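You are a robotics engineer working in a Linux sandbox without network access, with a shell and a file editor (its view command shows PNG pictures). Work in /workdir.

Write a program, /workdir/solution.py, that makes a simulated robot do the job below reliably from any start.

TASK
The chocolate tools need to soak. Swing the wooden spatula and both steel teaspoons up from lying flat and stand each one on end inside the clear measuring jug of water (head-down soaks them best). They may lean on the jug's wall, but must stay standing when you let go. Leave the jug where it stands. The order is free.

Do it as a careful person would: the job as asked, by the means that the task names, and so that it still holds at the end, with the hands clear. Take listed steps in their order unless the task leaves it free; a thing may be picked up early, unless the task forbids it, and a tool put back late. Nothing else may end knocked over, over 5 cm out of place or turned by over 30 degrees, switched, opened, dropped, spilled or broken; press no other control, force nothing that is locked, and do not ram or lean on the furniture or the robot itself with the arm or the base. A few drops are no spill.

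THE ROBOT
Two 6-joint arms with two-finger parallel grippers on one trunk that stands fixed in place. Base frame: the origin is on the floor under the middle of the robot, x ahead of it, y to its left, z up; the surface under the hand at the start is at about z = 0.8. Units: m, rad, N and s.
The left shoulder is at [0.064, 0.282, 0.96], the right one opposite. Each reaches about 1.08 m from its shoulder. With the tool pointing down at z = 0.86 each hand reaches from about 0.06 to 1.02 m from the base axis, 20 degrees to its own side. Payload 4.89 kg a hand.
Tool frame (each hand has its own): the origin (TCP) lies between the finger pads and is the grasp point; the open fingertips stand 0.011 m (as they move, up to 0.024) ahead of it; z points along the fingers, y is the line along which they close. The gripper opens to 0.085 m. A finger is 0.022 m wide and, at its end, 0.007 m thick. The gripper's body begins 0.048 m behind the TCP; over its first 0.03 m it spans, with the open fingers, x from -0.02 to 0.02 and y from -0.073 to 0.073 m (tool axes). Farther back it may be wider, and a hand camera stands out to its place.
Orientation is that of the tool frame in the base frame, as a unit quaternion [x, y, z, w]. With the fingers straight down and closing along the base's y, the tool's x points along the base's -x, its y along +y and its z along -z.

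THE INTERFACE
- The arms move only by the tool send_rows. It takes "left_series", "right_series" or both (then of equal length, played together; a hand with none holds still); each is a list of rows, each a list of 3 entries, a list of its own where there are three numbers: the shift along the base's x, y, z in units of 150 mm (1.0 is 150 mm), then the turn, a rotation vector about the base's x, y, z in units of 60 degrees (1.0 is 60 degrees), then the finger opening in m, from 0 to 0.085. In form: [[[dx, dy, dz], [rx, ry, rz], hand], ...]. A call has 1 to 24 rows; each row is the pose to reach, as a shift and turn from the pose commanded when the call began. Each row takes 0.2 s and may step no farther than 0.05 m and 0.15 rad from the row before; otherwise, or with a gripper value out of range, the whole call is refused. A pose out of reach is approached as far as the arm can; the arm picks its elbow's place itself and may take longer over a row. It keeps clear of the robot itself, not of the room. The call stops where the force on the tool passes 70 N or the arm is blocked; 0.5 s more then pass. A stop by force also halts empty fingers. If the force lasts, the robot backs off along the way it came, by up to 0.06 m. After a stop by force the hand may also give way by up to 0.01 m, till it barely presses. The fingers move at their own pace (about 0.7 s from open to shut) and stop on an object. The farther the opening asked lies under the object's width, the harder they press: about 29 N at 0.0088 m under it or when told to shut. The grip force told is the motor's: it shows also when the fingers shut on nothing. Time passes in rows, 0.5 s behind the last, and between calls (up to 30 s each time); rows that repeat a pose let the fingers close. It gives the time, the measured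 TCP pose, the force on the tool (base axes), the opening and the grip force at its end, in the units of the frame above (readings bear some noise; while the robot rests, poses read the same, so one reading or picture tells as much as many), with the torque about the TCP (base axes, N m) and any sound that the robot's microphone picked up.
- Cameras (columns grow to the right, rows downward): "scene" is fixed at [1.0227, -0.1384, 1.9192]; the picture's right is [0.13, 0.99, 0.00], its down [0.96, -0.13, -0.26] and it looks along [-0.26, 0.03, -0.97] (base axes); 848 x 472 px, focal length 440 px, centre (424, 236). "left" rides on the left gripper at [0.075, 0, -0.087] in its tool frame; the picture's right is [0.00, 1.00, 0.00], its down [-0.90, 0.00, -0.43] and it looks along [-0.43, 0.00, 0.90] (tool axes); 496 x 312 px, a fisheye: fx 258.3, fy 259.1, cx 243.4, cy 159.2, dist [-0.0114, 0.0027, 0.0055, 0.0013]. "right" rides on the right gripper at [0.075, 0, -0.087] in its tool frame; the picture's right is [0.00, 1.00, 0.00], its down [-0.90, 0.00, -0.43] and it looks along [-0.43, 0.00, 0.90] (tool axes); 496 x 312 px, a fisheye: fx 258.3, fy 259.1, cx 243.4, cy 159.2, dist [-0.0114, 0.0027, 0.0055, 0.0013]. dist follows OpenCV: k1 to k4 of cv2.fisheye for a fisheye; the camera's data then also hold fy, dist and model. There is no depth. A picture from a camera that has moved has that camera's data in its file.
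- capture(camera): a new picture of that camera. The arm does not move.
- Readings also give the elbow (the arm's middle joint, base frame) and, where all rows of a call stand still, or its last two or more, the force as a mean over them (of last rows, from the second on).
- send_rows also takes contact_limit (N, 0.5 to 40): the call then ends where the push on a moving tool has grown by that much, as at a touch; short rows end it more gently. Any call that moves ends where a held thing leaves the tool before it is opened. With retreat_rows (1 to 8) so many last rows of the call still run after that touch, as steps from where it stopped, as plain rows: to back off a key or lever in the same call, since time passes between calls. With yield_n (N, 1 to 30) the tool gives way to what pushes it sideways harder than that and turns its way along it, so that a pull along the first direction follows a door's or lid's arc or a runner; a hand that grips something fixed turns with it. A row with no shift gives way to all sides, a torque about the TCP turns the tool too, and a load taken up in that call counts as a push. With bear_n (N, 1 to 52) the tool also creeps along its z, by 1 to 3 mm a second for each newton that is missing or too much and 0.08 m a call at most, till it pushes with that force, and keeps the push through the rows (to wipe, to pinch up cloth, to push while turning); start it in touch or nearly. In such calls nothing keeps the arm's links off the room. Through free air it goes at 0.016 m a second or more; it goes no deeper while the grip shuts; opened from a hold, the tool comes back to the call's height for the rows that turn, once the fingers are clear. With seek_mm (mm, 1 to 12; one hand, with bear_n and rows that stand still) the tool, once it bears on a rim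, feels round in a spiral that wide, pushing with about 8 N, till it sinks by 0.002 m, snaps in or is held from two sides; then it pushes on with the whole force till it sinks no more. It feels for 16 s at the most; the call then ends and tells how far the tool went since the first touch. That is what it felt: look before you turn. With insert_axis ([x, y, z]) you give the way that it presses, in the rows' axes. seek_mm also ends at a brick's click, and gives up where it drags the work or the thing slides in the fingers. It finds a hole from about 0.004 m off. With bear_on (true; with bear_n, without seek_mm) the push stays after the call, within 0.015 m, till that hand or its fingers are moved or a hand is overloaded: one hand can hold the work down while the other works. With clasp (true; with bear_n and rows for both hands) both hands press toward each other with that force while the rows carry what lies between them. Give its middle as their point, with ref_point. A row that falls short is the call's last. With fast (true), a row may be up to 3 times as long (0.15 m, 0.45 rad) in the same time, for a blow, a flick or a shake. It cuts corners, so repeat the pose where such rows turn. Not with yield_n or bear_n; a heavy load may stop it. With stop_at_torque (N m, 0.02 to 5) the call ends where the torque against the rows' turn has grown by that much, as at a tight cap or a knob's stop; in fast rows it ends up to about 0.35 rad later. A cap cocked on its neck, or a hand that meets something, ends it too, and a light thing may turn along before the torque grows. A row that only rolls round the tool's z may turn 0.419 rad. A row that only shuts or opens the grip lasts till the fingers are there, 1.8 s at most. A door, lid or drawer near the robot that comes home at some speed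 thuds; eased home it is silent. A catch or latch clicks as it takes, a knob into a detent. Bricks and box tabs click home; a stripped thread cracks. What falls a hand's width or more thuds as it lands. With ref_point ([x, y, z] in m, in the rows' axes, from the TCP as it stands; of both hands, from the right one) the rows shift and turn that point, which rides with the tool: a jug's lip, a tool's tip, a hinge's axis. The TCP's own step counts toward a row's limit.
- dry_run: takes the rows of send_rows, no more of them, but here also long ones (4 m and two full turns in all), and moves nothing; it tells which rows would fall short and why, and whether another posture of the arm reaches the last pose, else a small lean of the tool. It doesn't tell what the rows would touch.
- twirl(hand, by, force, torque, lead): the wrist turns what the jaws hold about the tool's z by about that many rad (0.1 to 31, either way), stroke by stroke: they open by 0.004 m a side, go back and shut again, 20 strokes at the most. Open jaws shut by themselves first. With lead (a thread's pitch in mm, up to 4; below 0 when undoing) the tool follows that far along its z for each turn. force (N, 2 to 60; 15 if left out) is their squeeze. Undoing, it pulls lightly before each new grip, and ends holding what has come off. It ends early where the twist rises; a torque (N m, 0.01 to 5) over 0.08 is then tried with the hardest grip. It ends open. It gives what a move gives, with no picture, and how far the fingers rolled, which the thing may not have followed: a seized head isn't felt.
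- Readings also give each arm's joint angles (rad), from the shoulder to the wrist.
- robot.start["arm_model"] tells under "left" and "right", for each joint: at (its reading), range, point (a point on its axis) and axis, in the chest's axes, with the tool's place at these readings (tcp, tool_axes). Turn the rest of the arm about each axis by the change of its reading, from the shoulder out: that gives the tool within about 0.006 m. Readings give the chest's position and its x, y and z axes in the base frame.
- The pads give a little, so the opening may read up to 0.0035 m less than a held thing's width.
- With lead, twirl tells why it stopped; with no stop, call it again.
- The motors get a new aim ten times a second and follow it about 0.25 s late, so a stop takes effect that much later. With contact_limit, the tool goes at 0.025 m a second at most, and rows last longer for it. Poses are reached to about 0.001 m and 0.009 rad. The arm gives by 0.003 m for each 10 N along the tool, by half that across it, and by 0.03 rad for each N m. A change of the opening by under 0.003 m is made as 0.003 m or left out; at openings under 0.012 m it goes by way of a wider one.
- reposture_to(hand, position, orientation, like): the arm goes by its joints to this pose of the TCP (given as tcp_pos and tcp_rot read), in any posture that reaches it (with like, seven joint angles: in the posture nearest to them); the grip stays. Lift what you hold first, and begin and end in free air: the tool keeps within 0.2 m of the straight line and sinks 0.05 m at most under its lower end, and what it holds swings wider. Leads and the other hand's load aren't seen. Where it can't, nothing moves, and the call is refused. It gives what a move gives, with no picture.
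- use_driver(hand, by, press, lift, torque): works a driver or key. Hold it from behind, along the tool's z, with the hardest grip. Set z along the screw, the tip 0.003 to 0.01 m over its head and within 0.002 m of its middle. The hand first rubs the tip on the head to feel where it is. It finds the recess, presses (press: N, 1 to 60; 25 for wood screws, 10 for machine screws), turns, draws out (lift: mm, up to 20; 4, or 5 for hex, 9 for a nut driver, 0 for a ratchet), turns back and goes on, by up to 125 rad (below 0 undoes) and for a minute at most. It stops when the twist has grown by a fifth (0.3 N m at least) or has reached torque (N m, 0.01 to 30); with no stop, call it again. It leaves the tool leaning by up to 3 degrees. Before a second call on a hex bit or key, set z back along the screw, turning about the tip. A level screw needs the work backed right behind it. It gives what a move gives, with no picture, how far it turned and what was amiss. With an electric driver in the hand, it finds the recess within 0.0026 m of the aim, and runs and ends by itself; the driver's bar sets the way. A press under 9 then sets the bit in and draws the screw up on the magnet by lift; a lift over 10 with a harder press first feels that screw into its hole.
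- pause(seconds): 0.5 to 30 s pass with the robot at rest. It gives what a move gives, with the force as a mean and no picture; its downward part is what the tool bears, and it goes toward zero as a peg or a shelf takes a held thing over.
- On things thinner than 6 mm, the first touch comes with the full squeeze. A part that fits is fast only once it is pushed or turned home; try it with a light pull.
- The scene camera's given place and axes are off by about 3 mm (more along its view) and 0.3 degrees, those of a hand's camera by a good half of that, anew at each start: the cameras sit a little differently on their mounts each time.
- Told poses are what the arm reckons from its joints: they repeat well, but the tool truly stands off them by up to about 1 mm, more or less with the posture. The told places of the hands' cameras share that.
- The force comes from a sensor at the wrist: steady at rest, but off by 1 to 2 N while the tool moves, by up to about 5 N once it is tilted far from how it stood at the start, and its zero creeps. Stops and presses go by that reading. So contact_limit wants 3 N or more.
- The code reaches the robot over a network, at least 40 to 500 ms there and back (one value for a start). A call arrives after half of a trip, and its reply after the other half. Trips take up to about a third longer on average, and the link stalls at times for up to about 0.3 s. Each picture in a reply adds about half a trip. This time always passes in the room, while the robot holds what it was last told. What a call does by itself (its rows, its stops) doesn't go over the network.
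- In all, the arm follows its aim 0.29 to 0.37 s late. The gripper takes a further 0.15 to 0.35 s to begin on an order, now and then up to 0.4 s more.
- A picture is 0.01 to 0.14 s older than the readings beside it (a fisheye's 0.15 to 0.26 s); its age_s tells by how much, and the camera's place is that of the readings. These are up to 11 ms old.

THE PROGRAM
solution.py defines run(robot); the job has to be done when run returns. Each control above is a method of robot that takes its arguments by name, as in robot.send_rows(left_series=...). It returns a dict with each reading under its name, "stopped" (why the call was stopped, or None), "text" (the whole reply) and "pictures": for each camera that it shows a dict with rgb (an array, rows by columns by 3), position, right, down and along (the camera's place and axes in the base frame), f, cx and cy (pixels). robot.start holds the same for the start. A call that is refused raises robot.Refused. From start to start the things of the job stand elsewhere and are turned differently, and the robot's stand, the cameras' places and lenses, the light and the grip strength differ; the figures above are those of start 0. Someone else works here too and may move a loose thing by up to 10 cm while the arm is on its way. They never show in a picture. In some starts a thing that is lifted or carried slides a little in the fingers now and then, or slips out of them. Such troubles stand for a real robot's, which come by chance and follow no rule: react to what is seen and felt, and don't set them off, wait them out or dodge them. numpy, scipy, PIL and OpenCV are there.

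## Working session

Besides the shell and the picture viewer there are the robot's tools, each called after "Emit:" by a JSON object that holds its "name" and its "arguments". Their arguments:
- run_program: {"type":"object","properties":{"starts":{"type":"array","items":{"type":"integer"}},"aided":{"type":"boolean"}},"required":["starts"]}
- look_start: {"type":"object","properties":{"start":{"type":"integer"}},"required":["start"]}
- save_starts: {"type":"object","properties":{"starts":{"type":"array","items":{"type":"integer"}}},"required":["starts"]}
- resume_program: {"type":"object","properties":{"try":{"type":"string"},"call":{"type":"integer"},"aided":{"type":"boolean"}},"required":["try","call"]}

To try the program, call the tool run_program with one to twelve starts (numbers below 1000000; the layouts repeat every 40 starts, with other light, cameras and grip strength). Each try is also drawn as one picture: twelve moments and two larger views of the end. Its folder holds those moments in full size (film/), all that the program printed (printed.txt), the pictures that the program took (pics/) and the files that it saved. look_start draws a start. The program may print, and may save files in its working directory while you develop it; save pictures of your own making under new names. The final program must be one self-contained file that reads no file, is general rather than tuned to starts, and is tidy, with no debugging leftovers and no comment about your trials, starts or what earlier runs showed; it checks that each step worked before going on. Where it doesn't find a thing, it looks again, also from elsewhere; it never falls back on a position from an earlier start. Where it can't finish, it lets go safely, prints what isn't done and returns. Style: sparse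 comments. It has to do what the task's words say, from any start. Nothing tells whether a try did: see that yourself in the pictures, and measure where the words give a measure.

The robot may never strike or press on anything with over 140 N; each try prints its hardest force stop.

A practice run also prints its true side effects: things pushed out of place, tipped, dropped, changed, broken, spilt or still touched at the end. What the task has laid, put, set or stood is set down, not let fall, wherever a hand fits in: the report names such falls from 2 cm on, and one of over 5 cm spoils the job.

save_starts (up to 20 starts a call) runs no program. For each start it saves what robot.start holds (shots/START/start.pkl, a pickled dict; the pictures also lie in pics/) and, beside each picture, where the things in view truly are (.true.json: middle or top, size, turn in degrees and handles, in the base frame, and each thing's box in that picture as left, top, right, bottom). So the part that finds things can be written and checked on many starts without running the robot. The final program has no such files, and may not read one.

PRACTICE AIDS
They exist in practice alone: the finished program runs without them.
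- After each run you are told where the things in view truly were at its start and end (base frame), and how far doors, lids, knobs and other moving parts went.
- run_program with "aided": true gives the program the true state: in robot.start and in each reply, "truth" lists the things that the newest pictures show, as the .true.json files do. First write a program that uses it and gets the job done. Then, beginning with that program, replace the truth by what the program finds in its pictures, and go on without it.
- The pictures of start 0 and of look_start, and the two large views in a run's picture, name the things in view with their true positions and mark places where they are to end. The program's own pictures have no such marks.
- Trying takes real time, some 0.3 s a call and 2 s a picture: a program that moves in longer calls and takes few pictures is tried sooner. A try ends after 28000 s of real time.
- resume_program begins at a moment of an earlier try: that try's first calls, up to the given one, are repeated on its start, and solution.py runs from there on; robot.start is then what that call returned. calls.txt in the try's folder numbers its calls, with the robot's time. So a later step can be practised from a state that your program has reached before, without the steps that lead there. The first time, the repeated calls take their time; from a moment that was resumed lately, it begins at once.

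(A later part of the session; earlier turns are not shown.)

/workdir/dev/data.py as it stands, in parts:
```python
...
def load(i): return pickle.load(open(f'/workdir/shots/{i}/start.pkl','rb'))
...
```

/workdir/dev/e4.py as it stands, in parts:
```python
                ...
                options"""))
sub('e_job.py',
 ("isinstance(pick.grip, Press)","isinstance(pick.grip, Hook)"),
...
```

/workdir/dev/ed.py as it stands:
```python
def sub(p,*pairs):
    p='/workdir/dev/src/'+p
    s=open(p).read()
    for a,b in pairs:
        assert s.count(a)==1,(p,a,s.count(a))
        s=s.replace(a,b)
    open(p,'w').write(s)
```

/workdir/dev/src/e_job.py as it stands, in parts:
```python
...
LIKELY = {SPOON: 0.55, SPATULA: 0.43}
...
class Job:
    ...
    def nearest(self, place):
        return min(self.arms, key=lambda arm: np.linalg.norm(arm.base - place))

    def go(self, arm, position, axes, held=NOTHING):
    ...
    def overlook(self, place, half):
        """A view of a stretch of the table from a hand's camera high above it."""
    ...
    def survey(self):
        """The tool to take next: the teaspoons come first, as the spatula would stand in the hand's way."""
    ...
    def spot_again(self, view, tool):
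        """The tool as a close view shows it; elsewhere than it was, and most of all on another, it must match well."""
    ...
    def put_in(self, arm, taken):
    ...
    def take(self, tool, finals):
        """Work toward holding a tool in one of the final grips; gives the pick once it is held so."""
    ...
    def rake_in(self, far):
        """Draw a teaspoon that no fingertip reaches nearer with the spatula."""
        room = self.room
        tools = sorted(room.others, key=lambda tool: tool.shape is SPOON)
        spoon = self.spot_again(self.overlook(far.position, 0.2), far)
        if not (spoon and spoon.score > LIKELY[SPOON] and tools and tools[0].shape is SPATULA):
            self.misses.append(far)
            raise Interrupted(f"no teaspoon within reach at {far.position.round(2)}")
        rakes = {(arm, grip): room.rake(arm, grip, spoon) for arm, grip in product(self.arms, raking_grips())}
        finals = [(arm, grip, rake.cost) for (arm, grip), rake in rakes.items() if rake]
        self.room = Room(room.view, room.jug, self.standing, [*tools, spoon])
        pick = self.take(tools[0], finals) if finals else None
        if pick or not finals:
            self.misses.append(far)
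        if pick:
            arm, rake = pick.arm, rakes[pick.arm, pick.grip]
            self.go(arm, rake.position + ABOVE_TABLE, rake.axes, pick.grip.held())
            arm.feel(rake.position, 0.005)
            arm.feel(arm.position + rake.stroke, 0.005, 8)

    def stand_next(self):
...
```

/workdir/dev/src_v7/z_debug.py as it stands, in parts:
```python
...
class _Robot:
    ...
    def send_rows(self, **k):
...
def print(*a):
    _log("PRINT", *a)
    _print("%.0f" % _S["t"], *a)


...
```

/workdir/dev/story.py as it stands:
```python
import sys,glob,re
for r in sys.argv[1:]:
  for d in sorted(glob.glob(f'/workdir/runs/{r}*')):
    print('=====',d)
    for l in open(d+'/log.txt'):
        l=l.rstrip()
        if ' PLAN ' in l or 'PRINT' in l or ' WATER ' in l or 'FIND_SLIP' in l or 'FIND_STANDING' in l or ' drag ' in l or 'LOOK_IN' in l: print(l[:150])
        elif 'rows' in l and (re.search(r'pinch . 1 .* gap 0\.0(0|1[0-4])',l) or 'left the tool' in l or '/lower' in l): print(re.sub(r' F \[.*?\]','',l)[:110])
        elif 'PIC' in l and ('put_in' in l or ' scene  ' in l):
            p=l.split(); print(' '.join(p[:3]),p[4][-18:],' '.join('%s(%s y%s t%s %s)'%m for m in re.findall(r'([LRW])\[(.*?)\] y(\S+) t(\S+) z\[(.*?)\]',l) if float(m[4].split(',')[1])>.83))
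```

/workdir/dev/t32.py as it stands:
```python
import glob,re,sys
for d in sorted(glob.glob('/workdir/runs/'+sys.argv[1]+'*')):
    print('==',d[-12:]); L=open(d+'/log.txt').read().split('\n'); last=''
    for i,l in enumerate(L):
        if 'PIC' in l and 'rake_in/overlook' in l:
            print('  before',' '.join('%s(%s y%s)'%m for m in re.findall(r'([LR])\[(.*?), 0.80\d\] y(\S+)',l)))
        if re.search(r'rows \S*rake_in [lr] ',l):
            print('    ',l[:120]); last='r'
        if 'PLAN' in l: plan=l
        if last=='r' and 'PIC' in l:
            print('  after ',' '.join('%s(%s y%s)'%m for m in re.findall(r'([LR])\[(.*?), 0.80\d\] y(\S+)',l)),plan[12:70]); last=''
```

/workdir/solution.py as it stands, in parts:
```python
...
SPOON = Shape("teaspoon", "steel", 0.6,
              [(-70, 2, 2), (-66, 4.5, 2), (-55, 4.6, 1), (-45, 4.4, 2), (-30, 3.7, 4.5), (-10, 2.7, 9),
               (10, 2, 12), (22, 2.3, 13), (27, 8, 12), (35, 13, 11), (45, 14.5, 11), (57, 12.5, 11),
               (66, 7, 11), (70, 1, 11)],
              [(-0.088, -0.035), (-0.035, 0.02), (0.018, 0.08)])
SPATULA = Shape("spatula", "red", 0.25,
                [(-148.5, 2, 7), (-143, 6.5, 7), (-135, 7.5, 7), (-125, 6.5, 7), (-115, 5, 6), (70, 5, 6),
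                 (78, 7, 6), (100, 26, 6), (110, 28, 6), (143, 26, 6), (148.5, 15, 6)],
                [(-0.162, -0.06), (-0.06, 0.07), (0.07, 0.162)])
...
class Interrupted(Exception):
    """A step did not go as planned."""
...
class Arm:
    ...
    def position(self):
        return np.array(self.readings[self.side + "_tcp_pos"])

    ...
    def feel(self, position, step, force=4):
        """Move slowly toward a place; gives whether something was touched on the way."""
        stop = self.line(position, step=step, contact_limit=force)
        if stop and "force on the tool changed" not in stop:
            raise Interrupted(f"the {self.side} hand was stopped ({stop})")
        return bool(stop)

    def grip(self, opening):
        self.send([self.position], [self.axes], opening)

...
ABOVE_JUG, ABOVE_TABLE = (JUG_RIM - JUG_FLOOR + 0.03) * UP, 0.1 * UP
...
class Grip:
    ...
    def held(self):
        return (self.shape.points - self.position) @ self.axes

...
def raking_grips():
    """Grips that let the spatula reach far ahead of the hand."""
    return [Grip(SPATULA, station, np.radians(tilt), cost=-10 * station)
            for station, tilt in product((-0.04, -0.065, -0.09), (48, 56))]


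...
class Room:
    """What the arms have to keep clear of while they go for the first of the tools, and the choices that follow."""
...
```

View /workdir/dev/z.png

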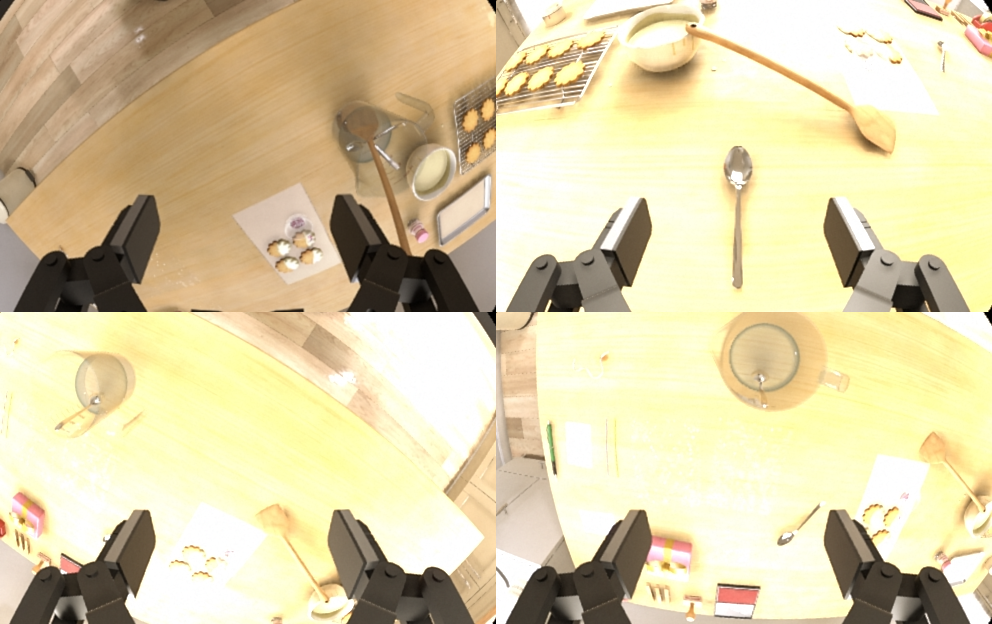

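```bash
cd /workdir/dev; python - <<'E'
from ed import sub
sub('e_job.py',
('''        room = self.room
        tools = sorted(room.others, key=lambda tool: tool.shape is SPOON)
        spoon = self.spot_again(self.overlook(far.position, 0.2), far)
        if not (spoon and spoon.score > LIKELY[SPOON] and tools and tools[0].shape is SPATULA):
            self.misses.append(far)
            raise Interrupted(f"no teaspoon within reach at {far.position.round(2)}")
        rakes = {(arm, grip): room.rake(arm, grip, spoon) for arm, grip in product(self.arms, raking_grips())}
        finals = [(arm, grip, rake.cost) for (arm, grip), rake in rakes.items() if rake]
        self.room = Room(room.view, room.jug, self.standing, [*tools, spoon])
        pick = self.take(tools[0], finals) if finals else None
        if pick or not finals:
            self.misses.append(far)
        if pick:
            arm, rake = pick.arm, rakes[pick.arm, pick.grip]
            self.go(arm, rake.position + ABOVE_TABLE, rake.axes, pick.grip.held())
            arm.feel(rake.position, 0.005)
            arm.feel(arm.position + rake.stroke, 0.005, 8)
''','''        room, rakes = self.room, {}
        tools = sorted(room.others, key=lambda tool: tool.shape is SPOON)
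        spoon = self.spot_again(self.overlook(far.position, 0.2), far)
        if spoon and spoon.score > LIKELY[SPOON] and tools and tools[0].shape is SPATULA:
            rakes = {(arm, grip): room.rake(arm, grip, spoon) for arm, grip in product(self.arms, raking_grips())}
        finals = [(arm, grip, rake.cost) for (arm, grip), rake in rakes.items() if rake]
        if not finals:
            self.misses.append(far)
            raise Interrupted(f"no teaspoon within reach at {far.position.round(2)}")
        self.room = Room(room.view, room.jug, self.standing, [*tools, spoon])
        if pick := self.take(tools[0], finals):
            arm, rake = pick.arm, rakes[pick.arm, pick.grip]
            self.go(arm, rake.position + ABOVE_TABLE, rake.axes, pick.grip.held())
            self.misses.append(far)
            arm.feel(rake.position, 0.005)
            arm.feel(arm.position + rake.stroke, 0.005, 8)
'''))
E
cat > zz_force2.py <<'E'


_raked = []


def _forced_next(self):
    tool = self.survey()
    far = np.linalg.norm(tool.position - self.nearest(tool.position).base) > 1.0
    if tool.shape is SPOON and far and len(_raked) < 3 and SPATULA in self.todo:
        _raked.append(tool)
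        self.rake_in(tool)
        self.misses.clear()
        return
    finals = self.room.finals(self.arms, tool.shape)
    if pick := self.take(tool, finals):
        self.put_in(pick.arm, pick.grip)


Job.stand_next = _forced_next
E
./build.sh; cat zz_force2.py >> ../solution.py; python -m py_compile ../solution.py
```

```text
1496 ../solution.py
```

Emit:
{"name": "run_program", "arguments": {"starts": [176,240,241,248,249,253,259,189], "aided": true}}

```text
start 176: the program ran to its end; ended at 444 s after 279 calls; force stops 0; side effects: none; picture: runs/029_start176/film.png
truly, at the start (base frame, m): stirring spoon middle [1.084, 0.099, 0.807], turned -173.0 degrees; measuring jug middle [0.732, -0.158, 0.872], turned 1.0 degrees; teaspoon middle [0.923, -0.26, 0.807], turned 30.0 degrees; wooden spatula middle [0.729, 0.096, 0.806], turned 127.0 degrees
truly, at the end (base frame, m): stirring spoon middle [0.699, -0.189, 0.872], turned 53.0 degrees; measuring jug middle [0.732, -0.158, 0.872], turned 1.0 degrees; teaspoon middle [0.752, -0.157, 0.872], turned -166.0 degrees; wooden spatula middle [0.69, -0.115, 0.951], turned -58.0 degrees
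39 Trying again: the right hand did not arrive (stopped in row 3 (right hand): the held thing left the tool; the commanded pose is now the measured one)
140 Trying again: the fingers did not meet the table
195 Trying again: the left hand did not arrive (stopped in row 4 (left hand): the held thing left the tool; the commanded pose is now the measured one)
272 Backing off: the left hand did not arrive (stopped in row 4 (left hand): the held thing left the tool; the commanded pose is now the measured one)
444 The spatula and both teaspoons stand in the jug.

start 240: the program ran to its end; ended at 942 s after 580 calls; force stops 0; side effects: none; picture: runs/029_start240/film.png
truly, at the start (base frame, m): stirring spoon middle [1.002, 0.149, 0.807], turned -149.0 degrees; measuring jug middle [0.713, -0.133, 0.872], turned 130.0 degrees; teaspoon middle [1.075, -0.215, 0.807], turned 5.0 degrees; wooden spatula middle [0.738, 0.145, 0.806], turned -145.0 degrees
truly, at the end (base frame, m): stirring spoon middle [0.761, -0.145, 0.871], turned 172.0 degrees; measuring jug middle [0.713, -0.131, 0.872], turned 132.0 degrees; teaspoon middle [0.711, -0.107, 0.872], turned -77.0 degrees; wooden spatula middle [0.691, -0.182, 0.951], turned 50.0 degrees
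truly, parts that move: ink pad lid turns from 0 (shut) to 178 (open) degrees: 178 at the start, 178 to 178 on the way, 178 at the end
47 Trying again: the left hand did not arrive (stopped in row 6 (left hand): the held thing left the tool; the commanded pose is now the measured one)
164 Backing off: the right hand did not arrive (stopped in row 21 (right hand): the held thing left the tool; the commanded pose is now the measured one)
269 Trying again: the right hand did not arrive (stopped in row 3 (right hand): the held thing left the tool; the commanded pose is now the measured one)
310 Trying again: the right hand did not arrive (stopped in row 3 (right hand): the held thing left the tool; the commanded pose is now the measured one)
351 Trying again: the right hand did not arrive (stopped in row 3 (right hand): the held thing left the tool; the commanded pose is now the measured one)
394 Trying again: the right hand did not arrive (stopped in row 3 (right hand): the held thing left the tool; the commanded pose is now the measured one)
460 Trying again: the teaspoon has rolled in the fingers
638 Trying again: the teaspoon has rolled in the fingers
709 Trying again: the teaspoon has rolled in the fingers
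872 Trying again: the right hand did not arrive (stopped in row 3 (right hand): the held thing left the tool; the commanded pose is now the measured one)
942 The spatula and both teaspoons stand in the jug.

start 241: the program ran to its end; ended at 495 s after 286 calls; force stops 0; side effects: none; picture: runs/029_start241/film.png
truly, at the start (base frame, m): stirring spoon middle [1.082, 0.175, 0.807], turned -124.0 degrees; measuring jug middle [0.775, 0.019, 0.872], turned -139.0 degrees; teaspoon middle [0.942, -0.148, 0.807], turned 146.0 degrees; wooden spatula middle [0.746, 0.299, 0.806], turned -23.0 degrees
truly, at the end (base frame, m): stirring spoon middle [0.771, -0.006, 0.872], turned 58.0 degrees; measuring jug middle [0.775, 0.019, 0.872], turned -139.0 degrees; teaspoon middle [0.821, 0.032, 0.872], turned -167.0 degrees; wooden spatula middle [0.751, 0.067, 0.95], turned -44.0 degrees
495 The spatula and both teaspoons stand in the jug.

start 248: the program ran to its end; ended at 631 s after 334 calls; force stops 0; side effects: none; picture: runs/029_start248/film.png
truly, at the start (base frame, m): stirring spoon middle [1.059, 0.123, 0.807], turned 32.0 degrees; measuring jug middle [0.717, -0.144, 0.872], turned -18.0 degrees; teaspoon middle [1.055, -0.235, 0.807], turned 171.0 degrees; wooden spatula middle [0.812, 0.171, 0.806], turned -109.0 degrees
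truly, at the end (base frame, m): stirring spoon middle [0.69, -0.171, 0.872], turned 79.0 degrees; measuring jug middle [0.717, -0.144, 0.872], turned -18.0 degrees; teaspoon middle [0.738, -0.136, 0.872], turned -167.0 degrees; wooden spatula middle [0.676, -0.095, 0.951], turned -58.0 degrees
630 The spatula and both teaspoons stand in the jug.

start 249: the program ran to its end; ended at 1240 s after 757 calls; force stops 0; side effects: none; picture: runs/029_start249/film.png
truly, at the start (base frame, m): stirring spoon middle [1.031, 0.115, 0.807], turned 173.0 degrees; measuring jug middle [0.79, -0.107, 0.872], turned -49.0 degrees; teaspoon middle [0.963, -0.218, 0.807], turned -131.0 degrees; wooden spatula middle [0.727, 0.245, 0.806], turned -69.0 degrees
truly, at the end (base frame, m): stirring spoon middle [0.778, -0.059, 0.872], turned -98.0 degrees; measuring jug middle [0.79, -0.107, 0.872], turned -49.0 degrees; teaspoon middle [0.811, -0.114, 0.872], turned 155.0 degrees; wooden spatula middle [0.734, -0.118, 0.951], turned 23.0 degrees
326 Trying again: the teaspoon has rolled in the fingers
433 Trying again: the teaspoon has rolled in the fingers
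546 Trying again: the teaspoon has rolled in the fingers
615 Trying again: the teaspoon has rolled in the fingers
843 Trying again: the teaspoon has rolled in the fingers
925 Trying again: the teaspoon has rolled in the fingers
1005 Trying again: the teaspoon has rolled in the fingers
1087 Trying again: the teaspoon has rolled in the fingers
1240 The spatula and both teaspoons stand in the jug.

start 253: the program ran to its end; ended at 558 s after 336 calls; force stops 0; side effects: none; picture: runs/029_start253/film.png
truly, at the start (base frame, m): stirring spoon middle [0.868, 0.117, 0.807], turned -51.0 degrees; measuring jug middle [0.653, -0.205, 0.872], turned -50.0 degrees; teaspoon middle [1.109, -0.274, 0.807], turned -162.0 degrees; wooden spatula middle [0.711, 0.174, 0.806], turned -74.0 degrees
truly, at the end (base frame, m): stirring spoon middle [0.67, -0.218, 0.872], turned 123.0 degrees; measuring jug middle [0.653, -0.205, 0.872], turned -50.0 degrees; teaspoon middle [0.651, -0.16, 0.872], turned -91.0 degrees; wooden spatula middle [0.602, -0.224, 0.95], turned 41.0 degrees
truly, parts that move: ink pad lid turns from 0 (shut) to 178 (open) degrees: 178 at the start, 178 to 178 on the way, 178 at the end
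112 Trying again: the fingers did not meet the table
161 Trying again: the left hand did not arrive (stopped in row 3 (left hand): the held thing left the tool; the commanded pose is now the measured one)
384 Trying again: the teaspoon has rolled in the fingers
493 Trying again: the right hand did not arrive (stopped in row 3 (right hand): the held thing left the tool; the commanded pose is now the measured one)
558 The spatula and both teaspoons stand in the jug.

start 259: the program ran to its end; ended at 558 s after 356 calls; force stops 0; side effects: none; picture: runs/029_start259/film.png
truly, at the start (base frame, m): stirring spoon middle [0.883, 0.166, 0.807], turned 175.0 degrees; measuring jug middle [0.731, -0.095, 0.872], turned -124.0 degrees; teaspoon middle [1.052, -0.113, 0.807], turned 176.0 degrees; wooden spatula middle [0.731, 0.353, 0.806], turned 1.0 degrees
truly, at the end (base frame, m): stirring spoon middle [0.77, -0.101, 0.872], turned 141.0 degrees; measuring jug middle [0.731, -0.095, 0.872], turned -124.0 degrees; teaspoon middle [0.733, -0.049, 0.872], turned -74.0 degrees; wooden spatula middle [0.693, -0.106, 0.95], turned 29.0 degrees
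truly, parts that move: ink pad lid turns from 0 (shut) to 178 (open) degrees: 178 at the start, 178 to 178 on the way, 178 at the end
144 Trying again: the right hand did not arrive (stopped in row 3 (right hand): the held thing left the tool; the commanded pose is now the measured one)
271 Trying again: the right hand did not arrive (stopped in row 3 (right hand): the held thing left the tool; the commanded pose is now the measured one)
310 Trying again: the right hand did not arrive (stopped in row 3 (right hand): the held thing left the tool; the commanded pose is now the measured one)
558 The spatula and both teaspoons stand in the jug.

start 189: the program ran to its end; ended at 840 s after 519 calls; force stops 0; side effects: none; picture: runs/029_start189/film.png
truly, at the start (base frame, m): stirring spoon middle [1.088, 0.173, 0.807], turned 121.0 degrees; measuring jug middle [0.699, -0.238, 0.872], turned -62.0 degrees; teaspoon middle [1.066, -0.173, 0.807], turned -66.0 degrees; wooden spatula middle [0.801, 0.082, 0.806], turned 37.0 degrees
truly, at the end (base frame, m): stirring spoon middle [0.699, -0.191, 0.872], turned -98.0 degrees; measuring jug middle [0.699, -0.238, 0.872], turned -62.0 degrees; teaspoon middle [0.719, -0.247, 0.872], turned 139.0 degrees; wooden spatula middle [0.641, -0.234, 0.951], turned 11.0 degrees
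138 Trying again: the right hand did not arrive (stopped in row 3 (right hand): the held thing left the tool; the commanded pose is now the measured one)
373 Trying again: the teaspoon has rolled in the fingers
424 Trying again: the right hand did not arrive (stopped in row 3 (right hand): the held thing left the tool; the commanded pose is now the measured one)
644 Trying again: the teaspoon has rolled in the fingers
699 Trying again: lost the teaspoon
840 The spatula and both teaspoons stand in the jug.
```

```bash
cd /workdir/runs; python ../dev/t32.py 029 | grep -v "rows" | cut -c1-170; python ../dev/story.py 029_start249 | cut -c1-150 | head -90
```

```text
== 029_start176
  before L(1.084, 0.099 y-173) R(0.752, -0.157, 0.872] y-166 t79 z[0.801, 0.943] W[0.729, 0.096 y127)
  before L(1.084, 0.099 y-173) R(0.752, -0.157, 0.872] y-166 t79 z[0.801, 0.943] W[0.685, 0.122 y127)
  before L(1.084, 0.099 y-173) R(0.752, -0.157, 0.872] y-166 t79 z[0.801, 0.943] W[0.72, 0.242 y-59)
  after  L(1.024, 0.165 y-145) R(0.752, -0.157, 0.872] y-166 t79 z[0.801, 0.943] W[0.715, 0.243 y-57) [Grip(left u-0.040 tilt48 rev0 skew0 c0.40), None] 0.0s
== 029_start189
  before L(1.088, 0.173 y121) R(1.066, -0.173 y-66)
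  after  L(1.028, 0.178 y92) R(1.066, -0.173 y-66) [Grip(left u-0.040 tilt48 rev0 skew-10 c0.51), None] 0.1s
  before L(1.028, 0.178 y92) R(1.066, -0.173 y-66)
  before L(1.028, 0.178 y92) R(1.066, -0.173 y-66)
  after  L(1.028, 0.178 y92) R(1.029, -0.212 y-49) [Grip(right u-0.040 tilt56 rev0 skew-10 c0.47), None] 0.1s
== 029_start240
  before L(0.971, 0.2 y-146) R(1.075, -0.215 y5)
  after  L(0.971, 0.2 y-146) R(1.02, -0.21 y-25) [Grip(right u-0.040 tilt48 rev0 skew0 c0.40), None] 0.0s
== 029_start241
  before L(1.082, 0.175 y-124) R(0.942, -0.148 y146)
  after  L(1.025, 0.184 y-104) R(0.942, -0.148 y146) [Grip(left u-0.040 tilt48 rev0 skew0 c0.40), None] 0.0s
  before L(1.025, 0.184 y-104) R(0.822, 0.031, 0.872] y-168 t78 z[0.801, 0.942] W[0.745, 0.301 y-22)
  after  L(0.998, 0.18 y-90) R(0.822, 0.031, 0.872] y-168 t78 z[0.801, 0.942] W[0.745, 0.304 y-22) [Grip(left u-0.040 tilt48 rev0 skew0 c0.40), None] 0.0s
== 029_start248
  before L(1.059, 0.123 y32) R(1.055, -0.235 y171)
  after  L(0.998, 0.142 y53) R(1.055, -0.235 y171) [Grip(left u-0.040 tilt48 rev0 skew0 c0.40), None] 0.0s
  before L(0.998, 0.142 y53) R(1.055, -0.235 y171)
  after  L(0.998, 0.142 y53) R(1.029, -0.267 y147) [Grip(right u-0.040 tilt48 rev0 skew0 c0.49), None] 0.0s
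== 029_start249
  before L(1.031, 0.115 y173) R(0.963, -0.218 y-131)
  after  L(1.015, 0.151 y-155) R(0.963, -0.218 y-131) [Grip(left u-0.040 tilt48 rev0 skew0 c0.40), None] 0.0s
  before L(1.015, 0.151 y-155) R(0.963, -0.218 y-131)
  after  L(1.001, 0.168 y-132) R(0.963, -0.218 y-131) [Grip(left u-0.040 tilt48 rev0 skew0 c0.40), None] 0.0s
== 029_start253
  before L(0.672, -0.216, 0.872] y133 t78 z[0.802, 0.942] J[0.653, -0.205, 0.872] y-50 t0 z[0.8, 0.945] R[1.109, -0.274 y-162)
  before L(0.672, -0.216, 0.872] y133 t78 z[0.802, 0.942] J[0.653, -0.205, 0.872] y-50 t0 z[0.8, 0.945] R[1.109, -0.274 y-162)
  before L(0.672, -0.216, 0.872] y133 t78 z[0.802, 0.942] J[0.653, -0.205, 0.872] y-50 t0 z[0.8, 0.945] R[1.109, -0.274 y-162)
  after  L(0.672, -0.217, 0.872] y130 t78 z[0.802, 0.942] J[0.653, -0.205, 0.872] y-50 t0 z[0.8, 0.945] R[1.059, -0.228 y-141) [Grip(right u-0.065 tilt56 rev0 skew0 c0.65
== 029_start259
  before L(0.77, -0.1, 0.872] y147 t78 z[0.802, 0.942] J[0.731, -0.095, 0.872] y-124 t0 z[0.8, 0.945] R[1.052, -0.113 y176)
  before L(0.77, -0.1, 0.872] y147 t78 z[0.802, 0.942] J[0.731, -0.095, 0.872] y-124 t0 z[0.8, 0.945] R[1.052, -0.113 y176)
  after  L(0.77, -0.1, 0.872] y147 t78 z[0.802, 0.942] J[0.731, -0.095, 0.872] y-124 t0 z[0.8, 0.945] R[0.993, -0.19 y147) [Grip(right u-0.040 tilt48 rev0 skew0 c0.46), N
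  before L(0.77, -0.1, 0.872] y147 t78 z[0.802, 0.942] J[0.731, -0.095, 0.872] y-124 t0 z[0.8, 0.945] R[1.032, -0.191 y167)
  after  L(0.77, -0.1, 0.872] y147 t78 z[0.802, 0.942] J[0.731, -0.095, 0.872] y-124 t0 z[0.8, 0.945] R[1.023, -0.208 y150) [Grip(right u-0.040 tilt48 rev0 skew0 c0.45), 
===== /workdir/runs/029_start249
  26.9 PLAN [Grip(left u-0.040 tilt48 rev0 skew0 c0.40), None] 0.0s
 108.7 PLAN [Grip(left u-0.040 tilt48 rev0 skew0 c0.40), None] 0.0s
 174.9 PLAN [Grip(left u0.003 tilt-40 rev0 skew-10 c0.34), teaspoon(0.670 0.120 y80 s1.00)] 3.2s
 224.9 PLAN [Grip(right u-0.033 tilt56 rev0 skew0 c0.00), None] 0.0s
 236.4 PLAN [Grip(left u-0.003 tilt0 rev0 skew0 c0.04), teaspoon(0.670 0.120 y80 s1.00)] 1.4s
 278.9 PLAN [Grip(right u-0.033 tilt56 rev0 skew0 c0.00), None] 0.0s
311.7 PIC 13 put_in/look_at_jug L(0.732, -0.022, 1.042 y-166 t67 0.974, 1.11)
 311.7 FIND_SLIP [0.0, 0.048] 0.1s
 320.8   rows _forced_next/put_in/lower r 8 [0.8007, -0.0882, 0.9399] gap 0.008
 325.2   rows _forced_next/put_in/lower r 24 [0.8004, -0.0885, 0.9213] gap 0.0028 TOUCH
326.3 PIC 14 _next/put_in/lower L(0.808, -0.091, 0.873 y-134 t100 0.802, 0.945)
 326.3 PRINT Trying again: the teaspoon has rolled in the fingers
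 351.4 PLAN [Grip(left u-0.003 tilt0 rev0 skew0 c0.04), teaspoon(0.705 0.280 y120 s1.00)] 1.0s
 392.2 PLAN [Grip(left u-0.033 tilt56 rev0 skew0 c0.00), None] 0.0s
417.4 PIC 18 put_in/look_at_jug L(0.79, -0.006, 1.044 y155 t67 0.976, 1.112)
 417.4 FIND_SLIP [0.002, 0.023] 0.1s
 426.7   rows _forced_next/put_in/lower l 8 [0.7963, -0.1026, 0.9429] gap 0.0076
 431.7   rows _forced_next/put_in/lower l 24 [0.7966, -0.1021, 0.9194] gap 0.0028 TOUCH
432.8 PIC 19 _next/put_in/lower L(0.803, -0.11, 0.873 y-168 t101 0.802, 0.945)
 432.8 PRINT Trying again: the teaspoon has rolled in the fingers
 455.3 PLAN [Grip(right u0.003 tilt-15 rev0 skew-10 c0.17), teaspoon(0.740 -0.280 y120 s1.00)] 1.3s
 501.5 PLAN [Grip(right u-0.033 tilt56 rev0 skew0 c0.00), None] 0.0s
 506.2 PLAN [Grip(right u-0.033 tilt51 rev0 skew0 c0.41), None] 0.0s
531.8 PIC 24 put_in/look_at_jug R(0.756, -0.178, 1.037 y-173 t61 0.972, 1.103)
 531.8 FIND_SLIP [0.0, 0.03] 0.1s
 541.1   rows _forced_next/put_in/lower r 8 [0.7995, -0.0928, 0.9386] gap 0.008
 545.3   rows _forced_next/put_in/lower r 24 [0.7992, -0.0924, 0.9211] gap 0.0024 TOUCH
546.4 PIC 25 _next/put_in/lower R(0.81, -0.088, 0.873 y153 t98 0.802, 0.945)
 546.4 PRINT Trying again: the teaspoon has rolled in the fingers
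 567.8 PLAN [Grip(right u-0.033 tilt51 rev0 skew0 c0.00), None] 0.0s
601.0 PIC 28 put_in/look_at_jug R(0.757, -0.181, 1.037 y-167 t63 0.97, 1.103)
 601.0 FIND_SLIP [0.0, 0.0] 0.1s
 610.2   rows _forced_next/put_in/lower r 8 [0.8036, -0.0921, 0.9379] gap 0.008
 614.2   rows _forced_next/put_in/lower r 24 [0.8024, -0.0928, 0.922] gap 0.0024 TOUCH
615.4 PIC 29 _next/put_in/lower R(0.813, -0.094, 0.873 y-131 t100 0.802, 0.945)
 615.4 PRINT Trying again: the teaspoon has rolled in the fingers
 637.2 PLAN [Grip(right u-0.003 tilt0 rev0 skew0 c0.04), teaspoon(0.670 -0.400 y280 s1.00)] 1.0s
 679.7 PLAN [Grip(left u-0.033 tilt56 rev0 skew0 c0.00), None] 0.0s
719.1 PIC 33 put_in/look_at_jug R(0.697, -0.121, 1.042 y132 t65 0.976, 1.109)
 719.1 FIND_SLIP [0.0, 0.0] 0.1s
 728.6   rows _forced_next/put_in/lower l 8 [0.795, -0.1044, 0.9399] gap 0.008
 733.1   rows _forced_next/put_in/lower l 24 [0.7948, -0.1048, 0.92] gap 0.008 TOUCH
734.2 PIC 34 _next/put_in/lower R(0.804, -0.11, 0.873 y156 t84 0.803, 0.944)
742.9 PIC 35 let_go/look_at_jug R(0.811, -0.114, 0.872 y155 t78 0.802, 0.942)
 742.9 FIND_STANDING [5.775, 0.829] 0.0s
 748.9 PLAN [Grip(left u-0.003 tilt0 rev1 skew0 c0.04), teaspoon(0.740 0.120 y0 s1.00)] 1.3s
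 793.1 PLAN [Grip(right u-0.033 tilt56 rev0 skew0 c0.02), None] 0.0s
828.2 PIC 39 put_in/look_at_jug L(0.699, -0.131, 1.04 y-86 t67 0.972, 1.108) R(0.811, -0.114, 0.872 y155 t78 0.802, 0.942)
 828.2 FIND_SLIP [0.0, 0.027] 0.1s
 837.5   rows _forced_next/put_in/lower r 8 [0.7782, -0.0744, 0.9409] gap 0.008
 841.6   rows _forced_next/put_in/lower r 24 [0.7775, -0.0745, 0.923] gap 0.0024 TOUCH
842.7 PIC 40 _next/put_in/lower L(0.781, -0.066, 0.872 y-48 t101 0.801, 0.944) R(0.811, -0.114, 0.872 y155 t78 0.802, 0.942)
 842.7 PRINT Trying again: the teaspoon has rolled in the fingers
 870.2 PLAN [Grip(right u-0.033 tilt56 rev0 skew0 c0.17), None] 0.0s
910.7 PIC 43 put_in/look_at_jug L(0.698, -0.131, 1.04 y-94 t66 0.972, 1.107) R(0.811, -0.114, 0.872 y155 t78 0.802, 0.942)
 910.7 FIND_SLIP [0.0, 0.004] 0.1s
 919.8   rows _forced_next/put_in/lower r 8 [0.7784, -0.0741, 0.9399] gap 0.008
 923.6   rows _forced_next/put_in/lower r 24 [0.7782, -0.0739, 0.924] gap 0.0024 TOUCH
924.7 PIC 44 _next/put_in/lower L(0.776, -0.064, 0.873 y-133 t99 0.802, 0.944) R(0.811, -0.114, 0.872 y155 t78 0.802, 0.942)
 924.7 PRINT Trying again: the teaspoon has rolled in the fingers
 952.7 PLAN [Grip(right u-0.033 tilt56 rev0 skew0 c0.00), None] 0.0s
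991.2 PIC 47 put_in/look_at_jug L(0.698, -0.13, 1.04 y-87 t66 0.972, 1.108) R(0.811, -0.114, 0.872 y155 t78 0.802, 0.942)
 991.2 FIND_SLIP [0.0, 0.024] 0.1s
1000.3   rows _forced_next/put_in/lower r 8 [0.7782, -0.0741, 0.939] gap 0.008
1004.3   rows _forced_next/put_in/lower r 24 [0.778, -0.0741, 0.9231] gap 0.0024 TOUCH
1005.4 PIC 48 _next/put_in/lower L(0.781, -0.064, 0.873 y-55 t99 0.802, 0.944) R(0.811, -0.114, 0.872 y155 t78 0.802, 0.942)
1005.4 PRINT Trying again: the teaspoon has rolled in the fingers
1032.7 PLAN [Grip(right u-0.033 tilt56 rev0 skew0 c0.21), None] 0.0s
1072.6 PIC 51 put_in/look_at_jug L(0.697, -0.131, 1.039 y-95 t66 0.971, 1.107) R(0.811, -0.114, 0.872 y155 t78 0.802, 0.942)
1072.6 FIND_SLIP [0.0, 0.014] 0.0s
1081.6   rows _forced_next/put_in/lower r 8 [0.7781, -0.0735, 0.9404] gap 0.008
1085.5   rows _forced_next/put_in/lower r 24 [0.7784, -0.074, 0.9232] gap 0.0024 TOUCH
1086.6 PIC 52 _next/put_in/lower L(0.775, -0.065, 0.872 y-130 t99 0.801, 0.944) R(0.811, -0.114, 0.872 y155 t78 0.802, 0.942)
1086.6 PRINT Trying again: the teaspoon has rolled in the fingers
1115.0 PLAN [Grip(right u-0.033 tilt56 rev0 skew0 c0.00), None] 0.0s
1151.2 PIC 55 put_in/look_at_jug L(0.699, -0.13, 1.039 y-93 t66 0.971, 1.107) R(0.811, -0.114, 0.872 y155 t78 0.802, 0.942)
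1151.2 FIND_SLIP [0.0, 0.001] 0.1s
1160.3   rows _forced_next/put_in/lower r 8 [0.7788, -0.075, 0.9402] gap 0.008
1164.2   rows _forced_next/put_in/lower r 24 [0.7786, -0.075, 0.9252] gap 0.008 TOUCH
1165.3 PIC 56 _next/put_in/lower L(0.778, -0.065, 0.873 y-111 t85 0.802, 0.944) R(0.811, -0.114, 0.872 y155 t78 0.802, 0.942)
1174.6 PIC 57 let_go/look_at_jug L(0.778, -0.059, 0.872 y-98 t80 0.802, 0.943) R(0.811, -0.114, 0.872 y155 t78 0.802, 0.942)
1174.6 FIND_STANDING [1.619, 0.615] 0.0s
1181.1 PLAN [Grip(left u-0.035 tilt50 rev0 skew0 c0.00), None] 0.0s
1212.0 PIC 60 put_in/look_at_jug L(0.778, -0.059, 0.872 y-98 t80 0.802, 0.943) R(0.811, -0.114, 0.872 y155 t78 0.802, 0.942) W(0.706, -0.043, 1.106 y-
1212.0 FIND_SLIP [-0.002, -0.002] 0.1s
1221.9   rows _forced_next/put_in/lower l 8 [0.7176, -0.1298, 1.0109] gap 0.012
1225.7   rows _forced_next/put_in/lower l 24 [0.7169, -0.1299, 0.9954] gap 0.012 TOUCH
1226.8 PIC 61 _next/put_in/lower L(0.778, -0.059, 0.872 y-98 t80 0.802, 0.943) R(0.811, -0.114, 0.872 y155 t78 0.802, 0.942) W(0.738, -0.118, 0.951 y2
1233.0 PIC 62 next/put_in/let_go L(0.778, -0.059, 0.872 y-98 t80 0.802, 0.943) R(0.811, -0.114, 0.872 y155 t78 0.802, 0.942) W(0.734, -0.118, 0.951 y2
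```

```bash
cd /workdir/dev; cat > t45.py <<'E'
import glob,re,pickle,numpy as np
tot=[0,0,0]
for d in sorted(glob.glob('/workdir/runs/02[1269]*')+glob.glob('/workdir/runs/019*')+glob.glob('/workdir/runs/020*')):
    try: L=open(d+'/log.txt').read().split('\n')
    except: continue
    out=[]; gf=None
    for i,l in enumerate(L):
        if 'STAND stand' in l: z=float(re.search(r'\[(.*?)\]',l).group(1).split()[2])
        m=re.search(r'rows \S*lower ([lr]) (\d+) \[(.*?)\] gap (\S+) F \[(.*?)\] TOUCH',l)
        if m and z<.96:
            p=[x for x in L[i-2:i] if 'lower' in x and 'rows' in x]
            g0=float(re.search(r'gap (\S+)',p[0]).group(1)); F0=float(re.search(r'F \[(.*?)\]',p[0]).group(1).split(',')[2])
            g=float(m.group(4)); F=float(m.group(5).split(',')[2])
            if 'PIC' in L[i+1]:
                c=pickle.load(open(d+'/c%03d.pkl'%int(L[i+1].split()[2]),'rb')); gf=c['readings'][('left' if m.group(1)=='l' else 'right')+'_gripper_force']
            out.append('%s%.1f>%.1f dz%.0f F%.1f'%('*' if g<.0042 else '',g0*1e3,g*1e3,1e3*(float(m.group(3).split(',')[2])-z),F-F0)); tot[0]+=1; tot[1]+=g<.0042
    n=sum('rolled' in l for l in L); tot[2]+=n
    if out: print(d[14:],gf,n,' | '.join(out))
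print(tot)
E
python t45.py | cut -c1-260
```

```text
019_start80 27.2 1 *8.1>2.3 dz-3 F-0.9 | 8.1>8.1 dz-3 F0.4 | 8.8>8.8 dz-1 F0.5
019_start81 30.8 3 7.9>7.6 dz-3 F1.3 | *7.9>2.9 dz-2 F-0.6 | *7.9>2.9 dz-4 F-0.2 | *7.6>2.9 dz-4 F-0.4 | 7.9>7.9 dz-1 F0.8
019_start82 42.4 0 8.0>8.0 dz-3 F0.8 | 8.3>8.3 dz-0 F0.3
019_start83 42.5 3 8.1>8.1 dz-1 F0.3 | *8.1>2.3 dz-2 F0.4 | *8.1>2.3 dz-1 F0.4 | *8.1>2.3 dz-0 F-0.6 | 8.3>8.3 dz0 F0.0
019_start85 37.8 2 *8.0>2.9 dz-4 F-0.5 | 8.0>8.0 dz-6 F1.1 | *2.5>2.9 dz-4 F-0.2 | 8.0>8.0 dz-2 F0.4
019_start87 34.6 0 8.0>8.0 dz-3 F1.0 | 8.4>8.4 dz-2 F1.0
019_start90 20.3 0 8.0>8.0 dz-3 F0.7 | 8.0>8.0 dz-2 F0.8
019_start92 33.1 0 8.0>8.0 dz-2 F0.7 | 7.6>7.6 dz-5 F0.4
019_start93 20.8 0 8.4>8.4 dz-1 F0.6 | 7.7>7.7 dz-6 F0.2
019_start96 24.0 3 8.1>8.1 dz-3 F0.9 | *2.7>2.7 dz-7 F0.7 | *8.1>2.7 dz-7 F-0.9 | 8.1>7.6 dz-7 F-0.4
019_start97 22.7 0 7.4>7.4 dz-8 F0.7 | 8.2>8.2 dz-3 F0.8
019_start99 31.2 0 8.8>8.8 dz3 F-0.2 | 8.8>8.8 dz1 F0.2
020_start123 33.7 0 8.0>8.0 dz-2 F1.0 | 8.0>8.0 dz-4 F0.9
020_start125 32.0 0 8.2>8.2 dz-2 F1.1 | 8.2>8.2 dz-2 F1.3
020_start127 36.6 0 7.5>7.5 dz-7 F1.4 | 8.2>8.2 dz-7 F1.2
020_start59 25.8 1 8.0>7.6 dz-8 F0.6 | *2.8>2.8 dz-7 F1.0 | 7.6>7.6 dz-6 F-0.3
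020_start84 24.8 0 8.0>8.0 dz-5 F0.4 | 8.4>8.4 dz-1 F1.4
020_start86 39.9 0 7.9>7.9 dz-4 F0.5 | 7.9>7.9 dz-3 F0.5
020_start88 34.8 0 8.0>8.0 dz-2 F1.2 | 7.6>7.6 dz-6 F0.8
020_start89 33.2 0 7.6>7.6 dz-4 F0.5 | 7.9>7.6 dz-5 F0.7
020_start91 27.8 2 8.1>8.1 dz-5 F0.6
020_start94 44.2 0 8.1>8.1 dz-2 F-0.6 | 8.1>8.1 dz-3 F0.4
020_start95 27.7 0 8.1>8.1 dz-3 F0.1 | 8.3>8.1 dz-3 F0.5
020_start98 45.1 0 7.9>7.9 dz-2 F0.6 | 7.9>7.9 dz-1 F0.8
021_start120 20.5 1 8.4>8.0 dz-1 F0.2 | 7.6>7.6 dz-7 F1.0
021_start121 34.8 0 8.2>8.2 dz-2 F0.5 | 8.2>8.2 dz-2 F0.3
021_start122 45.3 1 8.2>8.2 dz-3 F0.5 | *7.5>2.4 dz-4 F0.2 | 8.2>8.2 dz-4 F0.7
021_start124 20.7 3 7.7>7.7 dz-5 F0.5 | *2.9>2.9 dz-6 F0.1 | 8.0>8.0 dz-5 F0.5
021_start131 22.9 0 8.0>8.0 dz-2 F0.5 | 8.0>8.0 dz-1 F-0.4
021_start139 43.7 0 8.4>8.4 dz-11 F1.0 | 7.6>7.6 dz-13 F1.2
022_start126 28.8 1 8.0>8.0 dz1 F0.4 | 8.0>8.0 dz-1 F0.5
022_start128 43.2 0 8.0>8.0 dz-4 F0.8 | 8.0>8.0 dz-3 F0.2
022_start129 43.9 1 *2.4>2.4 dz-1 F0.0 | 8.8>8.8 dz3 F0.9 | 8.0>8.0 dz-6 F0.7
022_start130 39.8 0 8.1>8.1 dz-5 F0.7 | 8.1>8.1 dz-5 F1.1
022_start132 42.7 0 7.9>7.9 dz-4 F0.7 | 8.3>8.3 dz-0 F0.7
022_start133 38.7 0 7.6>7.6 dz-5 F0.7 | 8.1>8.1 dz-4 F0.1
022_start134 32.7 0 8.1>8.1 dz-1 F0.7 | 8.5>8.5 dz0 F0.9
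022_start135 20.3 0 8.0>8.0 dz-4 F0.2 | 8.0>8.0 dz-1 F0.6
022_start136 28.2 0 8.0>8.0 dz-3 F0.5 | 8.0>8.0 dz-3 F0.4
022_start137 45.1 0 8.1>8.1 dz-1 F1.0 | 8.1>8.1 dz-1 F0.8
022_start138 28.7 2 8.2>8.2 dz-4 F-0.7 | 8.2>8.2 dz-2 F0.7
022_start179 22.0 0 8.1>8.1 dz1 F1.0 | 7.5>7.5 dz-3 F1.3
026_start160 29.7 3 7.8>7.8 dz-5 F0.4 | 7.8>7.8 dz-5 F0.6
026_start161 25.8 0 8.2>8.2 dz-2 F0.9 | 8.2>8.2 dz-4 F1.2
026_start163 38.4 0 8.4>8.4 dz-5 F0.3 | 8.0>8.0 dz-4 F0.3
026_start168 41.1 2 7.9>7.9 dz-5 F1.1 | *7.6>2.6 dz-6 F-0.1 | *7.6>2.6 dz-5 F0.8 | 7.6>7.6 dz-4 F1.0
026_start169 30.2 0 7.9>7.9 dz-2 F0.7 | 7.9>7.9 dz-1 F0.4
026_start170 36.4 0 8.1>8.1 dz-3 F0.8 | 8.1>8.1 dz-2 F0.0
026_start173 26.7 0 8.1>8.1 dz-3 F1.1 | 8.1>8.1 dz-7 F0.8
026_start176 42.8 0 8.2>8.2 dz-7 F1.0
029_start176 43.1 0 8.2>8.2 dz-2 F0.9 | 8.2>8.2 dz-4 F-0.2
029_start189 29.6 2 *7.5>2.7 dz-3 F0.6 | 8.2>8.2 dz-4 F0.8 | *8.2>2.4 dz-2 F0.4 | 8.2>7.5 dz-6 F0.4
029_start240 22.6 3 *7.6>2.8 dz-4 F0.6 | 8.5>8.5 dz2 F1.1 | *7.6>2.8 dz-6 F0.6 | 8.0>8.0 dz-1 F1.0
029_start241 25.2 0 8.4>8.4 dz-2 F1.0 | 8.4>7.9 dz0 F0.6
029_start248 34.7 0 7.9>7.9 dz-3 F0.0 | 7.9>7.9 dz-3 F0.9
029_start249 44.0 8 *8.0>2.8 dz-3 F-1.3 | *7.6>2.8 dz-7 F-0.1 | *8.0>2.4 dz-1 F-0.5 | *8.0>2.4 dz0 F0.8 | 8.0>8.0 dz-4 F1.1 | *8.0>2.4 dz-1 F1.3 | *8.0>2.4 dz0 F0.3 | *8.0>2.4 dz-1 F0.0 | *8.0>2.4 dz-1 F0.9 | 8.0>8.0 dz1 F-0.8
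029_start253 38.6 1 8.1>8.1 dz-1 F0.9 | 8.1>8.1 dz-5 F0.2
029_start259 21.4 0 8.0>8.0 dz-2 F0.9 | 8.0>8.0 dz-4 F0.6
[143, 29, 43]
```

```bash
cd /workdir/runs; awk '$0 ~ / (31[0-9]|32[0-6])\.[0-9]/' 029_start249/calls.txt | cut -c1-200 | head -20; head -3 029_start249/calls.txt | cut -c1-200; grep -n "contact_limit" 029_start249/calls.txt | head -3 | cut -c1-200
```

```text
180 310.6 s send_rows
181 311.7 s pause
182 311.8 s capture
183 312.2 s dry_run
184 313.8 s send_rows
185 313.9 s dry_run
186 320.8 s send_rows
187 320.9 s dry_run
188 325.2 s send_rows
189 326.3 s pause
190 326.4 s capture
191 326.7 s dry_run
1 1.1 s pause
2 1.2 s capture
3 2.4 s dry_run
```

```bash
cd /workdir; cat > solution.py <<'E'
import numpy as np
def run(robot):
    s = "right" if robot.start["right_finger_gap"] < 0.02 else "left"
    def down(d, n=1, **k):
        return robot.send_rows(**{s + "_series": [[[0, 0, -d * (i + 1) / n / 0.15], [0, 0, 0], 0.0] for i in range(n)]}, **k)
    r = down(0.008, 4)
    for i in range(26):
        r = down(0.0006)
        t = [(x["centre"], x["yaw"], x["tilt"]) for x in r.get("truth", []) if "spoon" in x["name"] and x["centre"][2] > .85]
        print(r[s + "_tcp_pos"], r[s + "_finger_gap"], r[s + "_wrist_force"], r["stopped"])
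        if r[s + "_finger_gap"] < 0.004:
            break
E
```

```text
(no output)
```

Emit:
{"name": "resume_program", "arguments": {"try": "029_start249", "call": 186, "aided": true}}

```text
start 249: the program ran to its end; ended at 343 s after 22 calls; force stops 0; side effects: stirring spoon is still touched; picture: runs/030_start249/film.png
truly, at the start (base frame, m): stirring spoon middle [1.031, 0.115, 0.807], turned 173.0 degrees; measuring jug middle [0.79, -0.107, 0.872], turned -49.0 degrees; teaspoon middle [0.963, -0.218, 0.807], turned -131.0 degrees; wooden spatula middle [0.727, 0.245, 0.806], turned -69.0 degrees
truly, at the end (base frame, m): stirring spoon middle [0.81, -0.091, 0.872], turned -129.0 degrees; measuring jug middle [0.79, -0.107, 0.872], turned -49.0 degrees; teaspoon middle [0.963, -0.218, 0.807], turned -131.0 degrees; wooden spatula middle [0.774, 0.32, 0.806], turned -61.0 degrees; small glass bowl of sprinkles middle [0.963, -0.023, 0.815], turned -90.0 degrees; near right dipped cookie middle [1.015, -0.09, 0.804], turned -90.0 degrees; sheet of baking paper middle [1.02, -0.056, 0.8], its own corners [[0.877, 0.023, 0.8], [0.878, -0.136, 0.8], [1.163, -0.135, 0.8], [1.162, 0.024, 0.8]], 100% lying open; sprinkled dipped cookie middle [1.019, -0.03, 0.804], turned -90.0 degrees; far right dipped cookie middle [1.08, -0.099, 0.804], turned -90.0 degrees; far left dipped cookie middle [1.085, -0.036, 0.804], turned -90.0 degrees; flat clear gift bag middle [0.942, -0.385, 0.801], its own corners [[0.858, -0.316, 0.802], [0.852, -0.445, 0.803], [1.031, -0.455, 0.801], [1.038, -0.325, 0.801]], 100% lying open; white bowl of melted chocolate middle [0.98, 0.285, 0.831], turned -90.0 degrees
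[0.8007, -0.0883, 0.9313] 0.008 [1.0, -0.3, -2.5] None
[0.8007, -0.0883, 0.9313] 0.008 [1.1, -0.5, -2.2] None
[0.8009, -0.0882, 0.9303] 0.008 [1.2, -0.7, -1.9] None
[0.8009, -0.0882, 0.9303] 0.008 [0.9, -0.9, -1.8] None
[0.8009, -0.0884, 0.9292] 0.008 [1.1, 0.3, -2.1] None
[0.8009, -0.0884, 0.9292] 0.008 [0.9, 0.5, -2.2] None
[0.8008, -0.0884, 0.9282] 0.008 [1.2, 0.4, -2.3] None
[0.8008, -0.0884, 0.9282] 0.008 [1.2, 0.0, -2.5] None
[0.8006, -0.0883, 0.9268] 0.008 [1.5, 0.3, -1.8] None
[0.8008, -0.0882, 0.9259] 0.008 [2.3, -0.3, -2.2] None
[0.8009, -0.0883, 0.9259] 0.008 [2.8, -0.2, -2.0] None
[0.8009, -0.0885, 0.9249] 0.008 [1.8, -0.1, -2.0] None
[0.8009, -0.0885, 0.9249] 0.008 [1.5, -0.2, -2.0] None
[0.8008, -0.0883, 0.9238] 0.008 [1.2, -0.5, -1.8] None
[0.8008, -0.0884, 0.9239] 0.008 [1.1, 0.0, -1.9] None
[0.8008, -0.0885, 0.9227] 0.008 [1.3, -0.3, -2.1] None
[0.801, -0.0885, 0.9219] 0.0076 [1.3, 0.3, -2.1] None
[0.801, -0.0885, 0.9218] 0.0076 [1.0, 0.6, -2.1] None
[0.801, -0.0883, 0.9213] 0.0076 [1.8, 0.8, -1.0] None
[0.801, -0.0883, 0.9213] 0.0076 [1.5, 0.7, -0.8] None
[0.8006, -0.0882, 0.9198] 0.0028 [1.2, 0.6, 0.3] None
```

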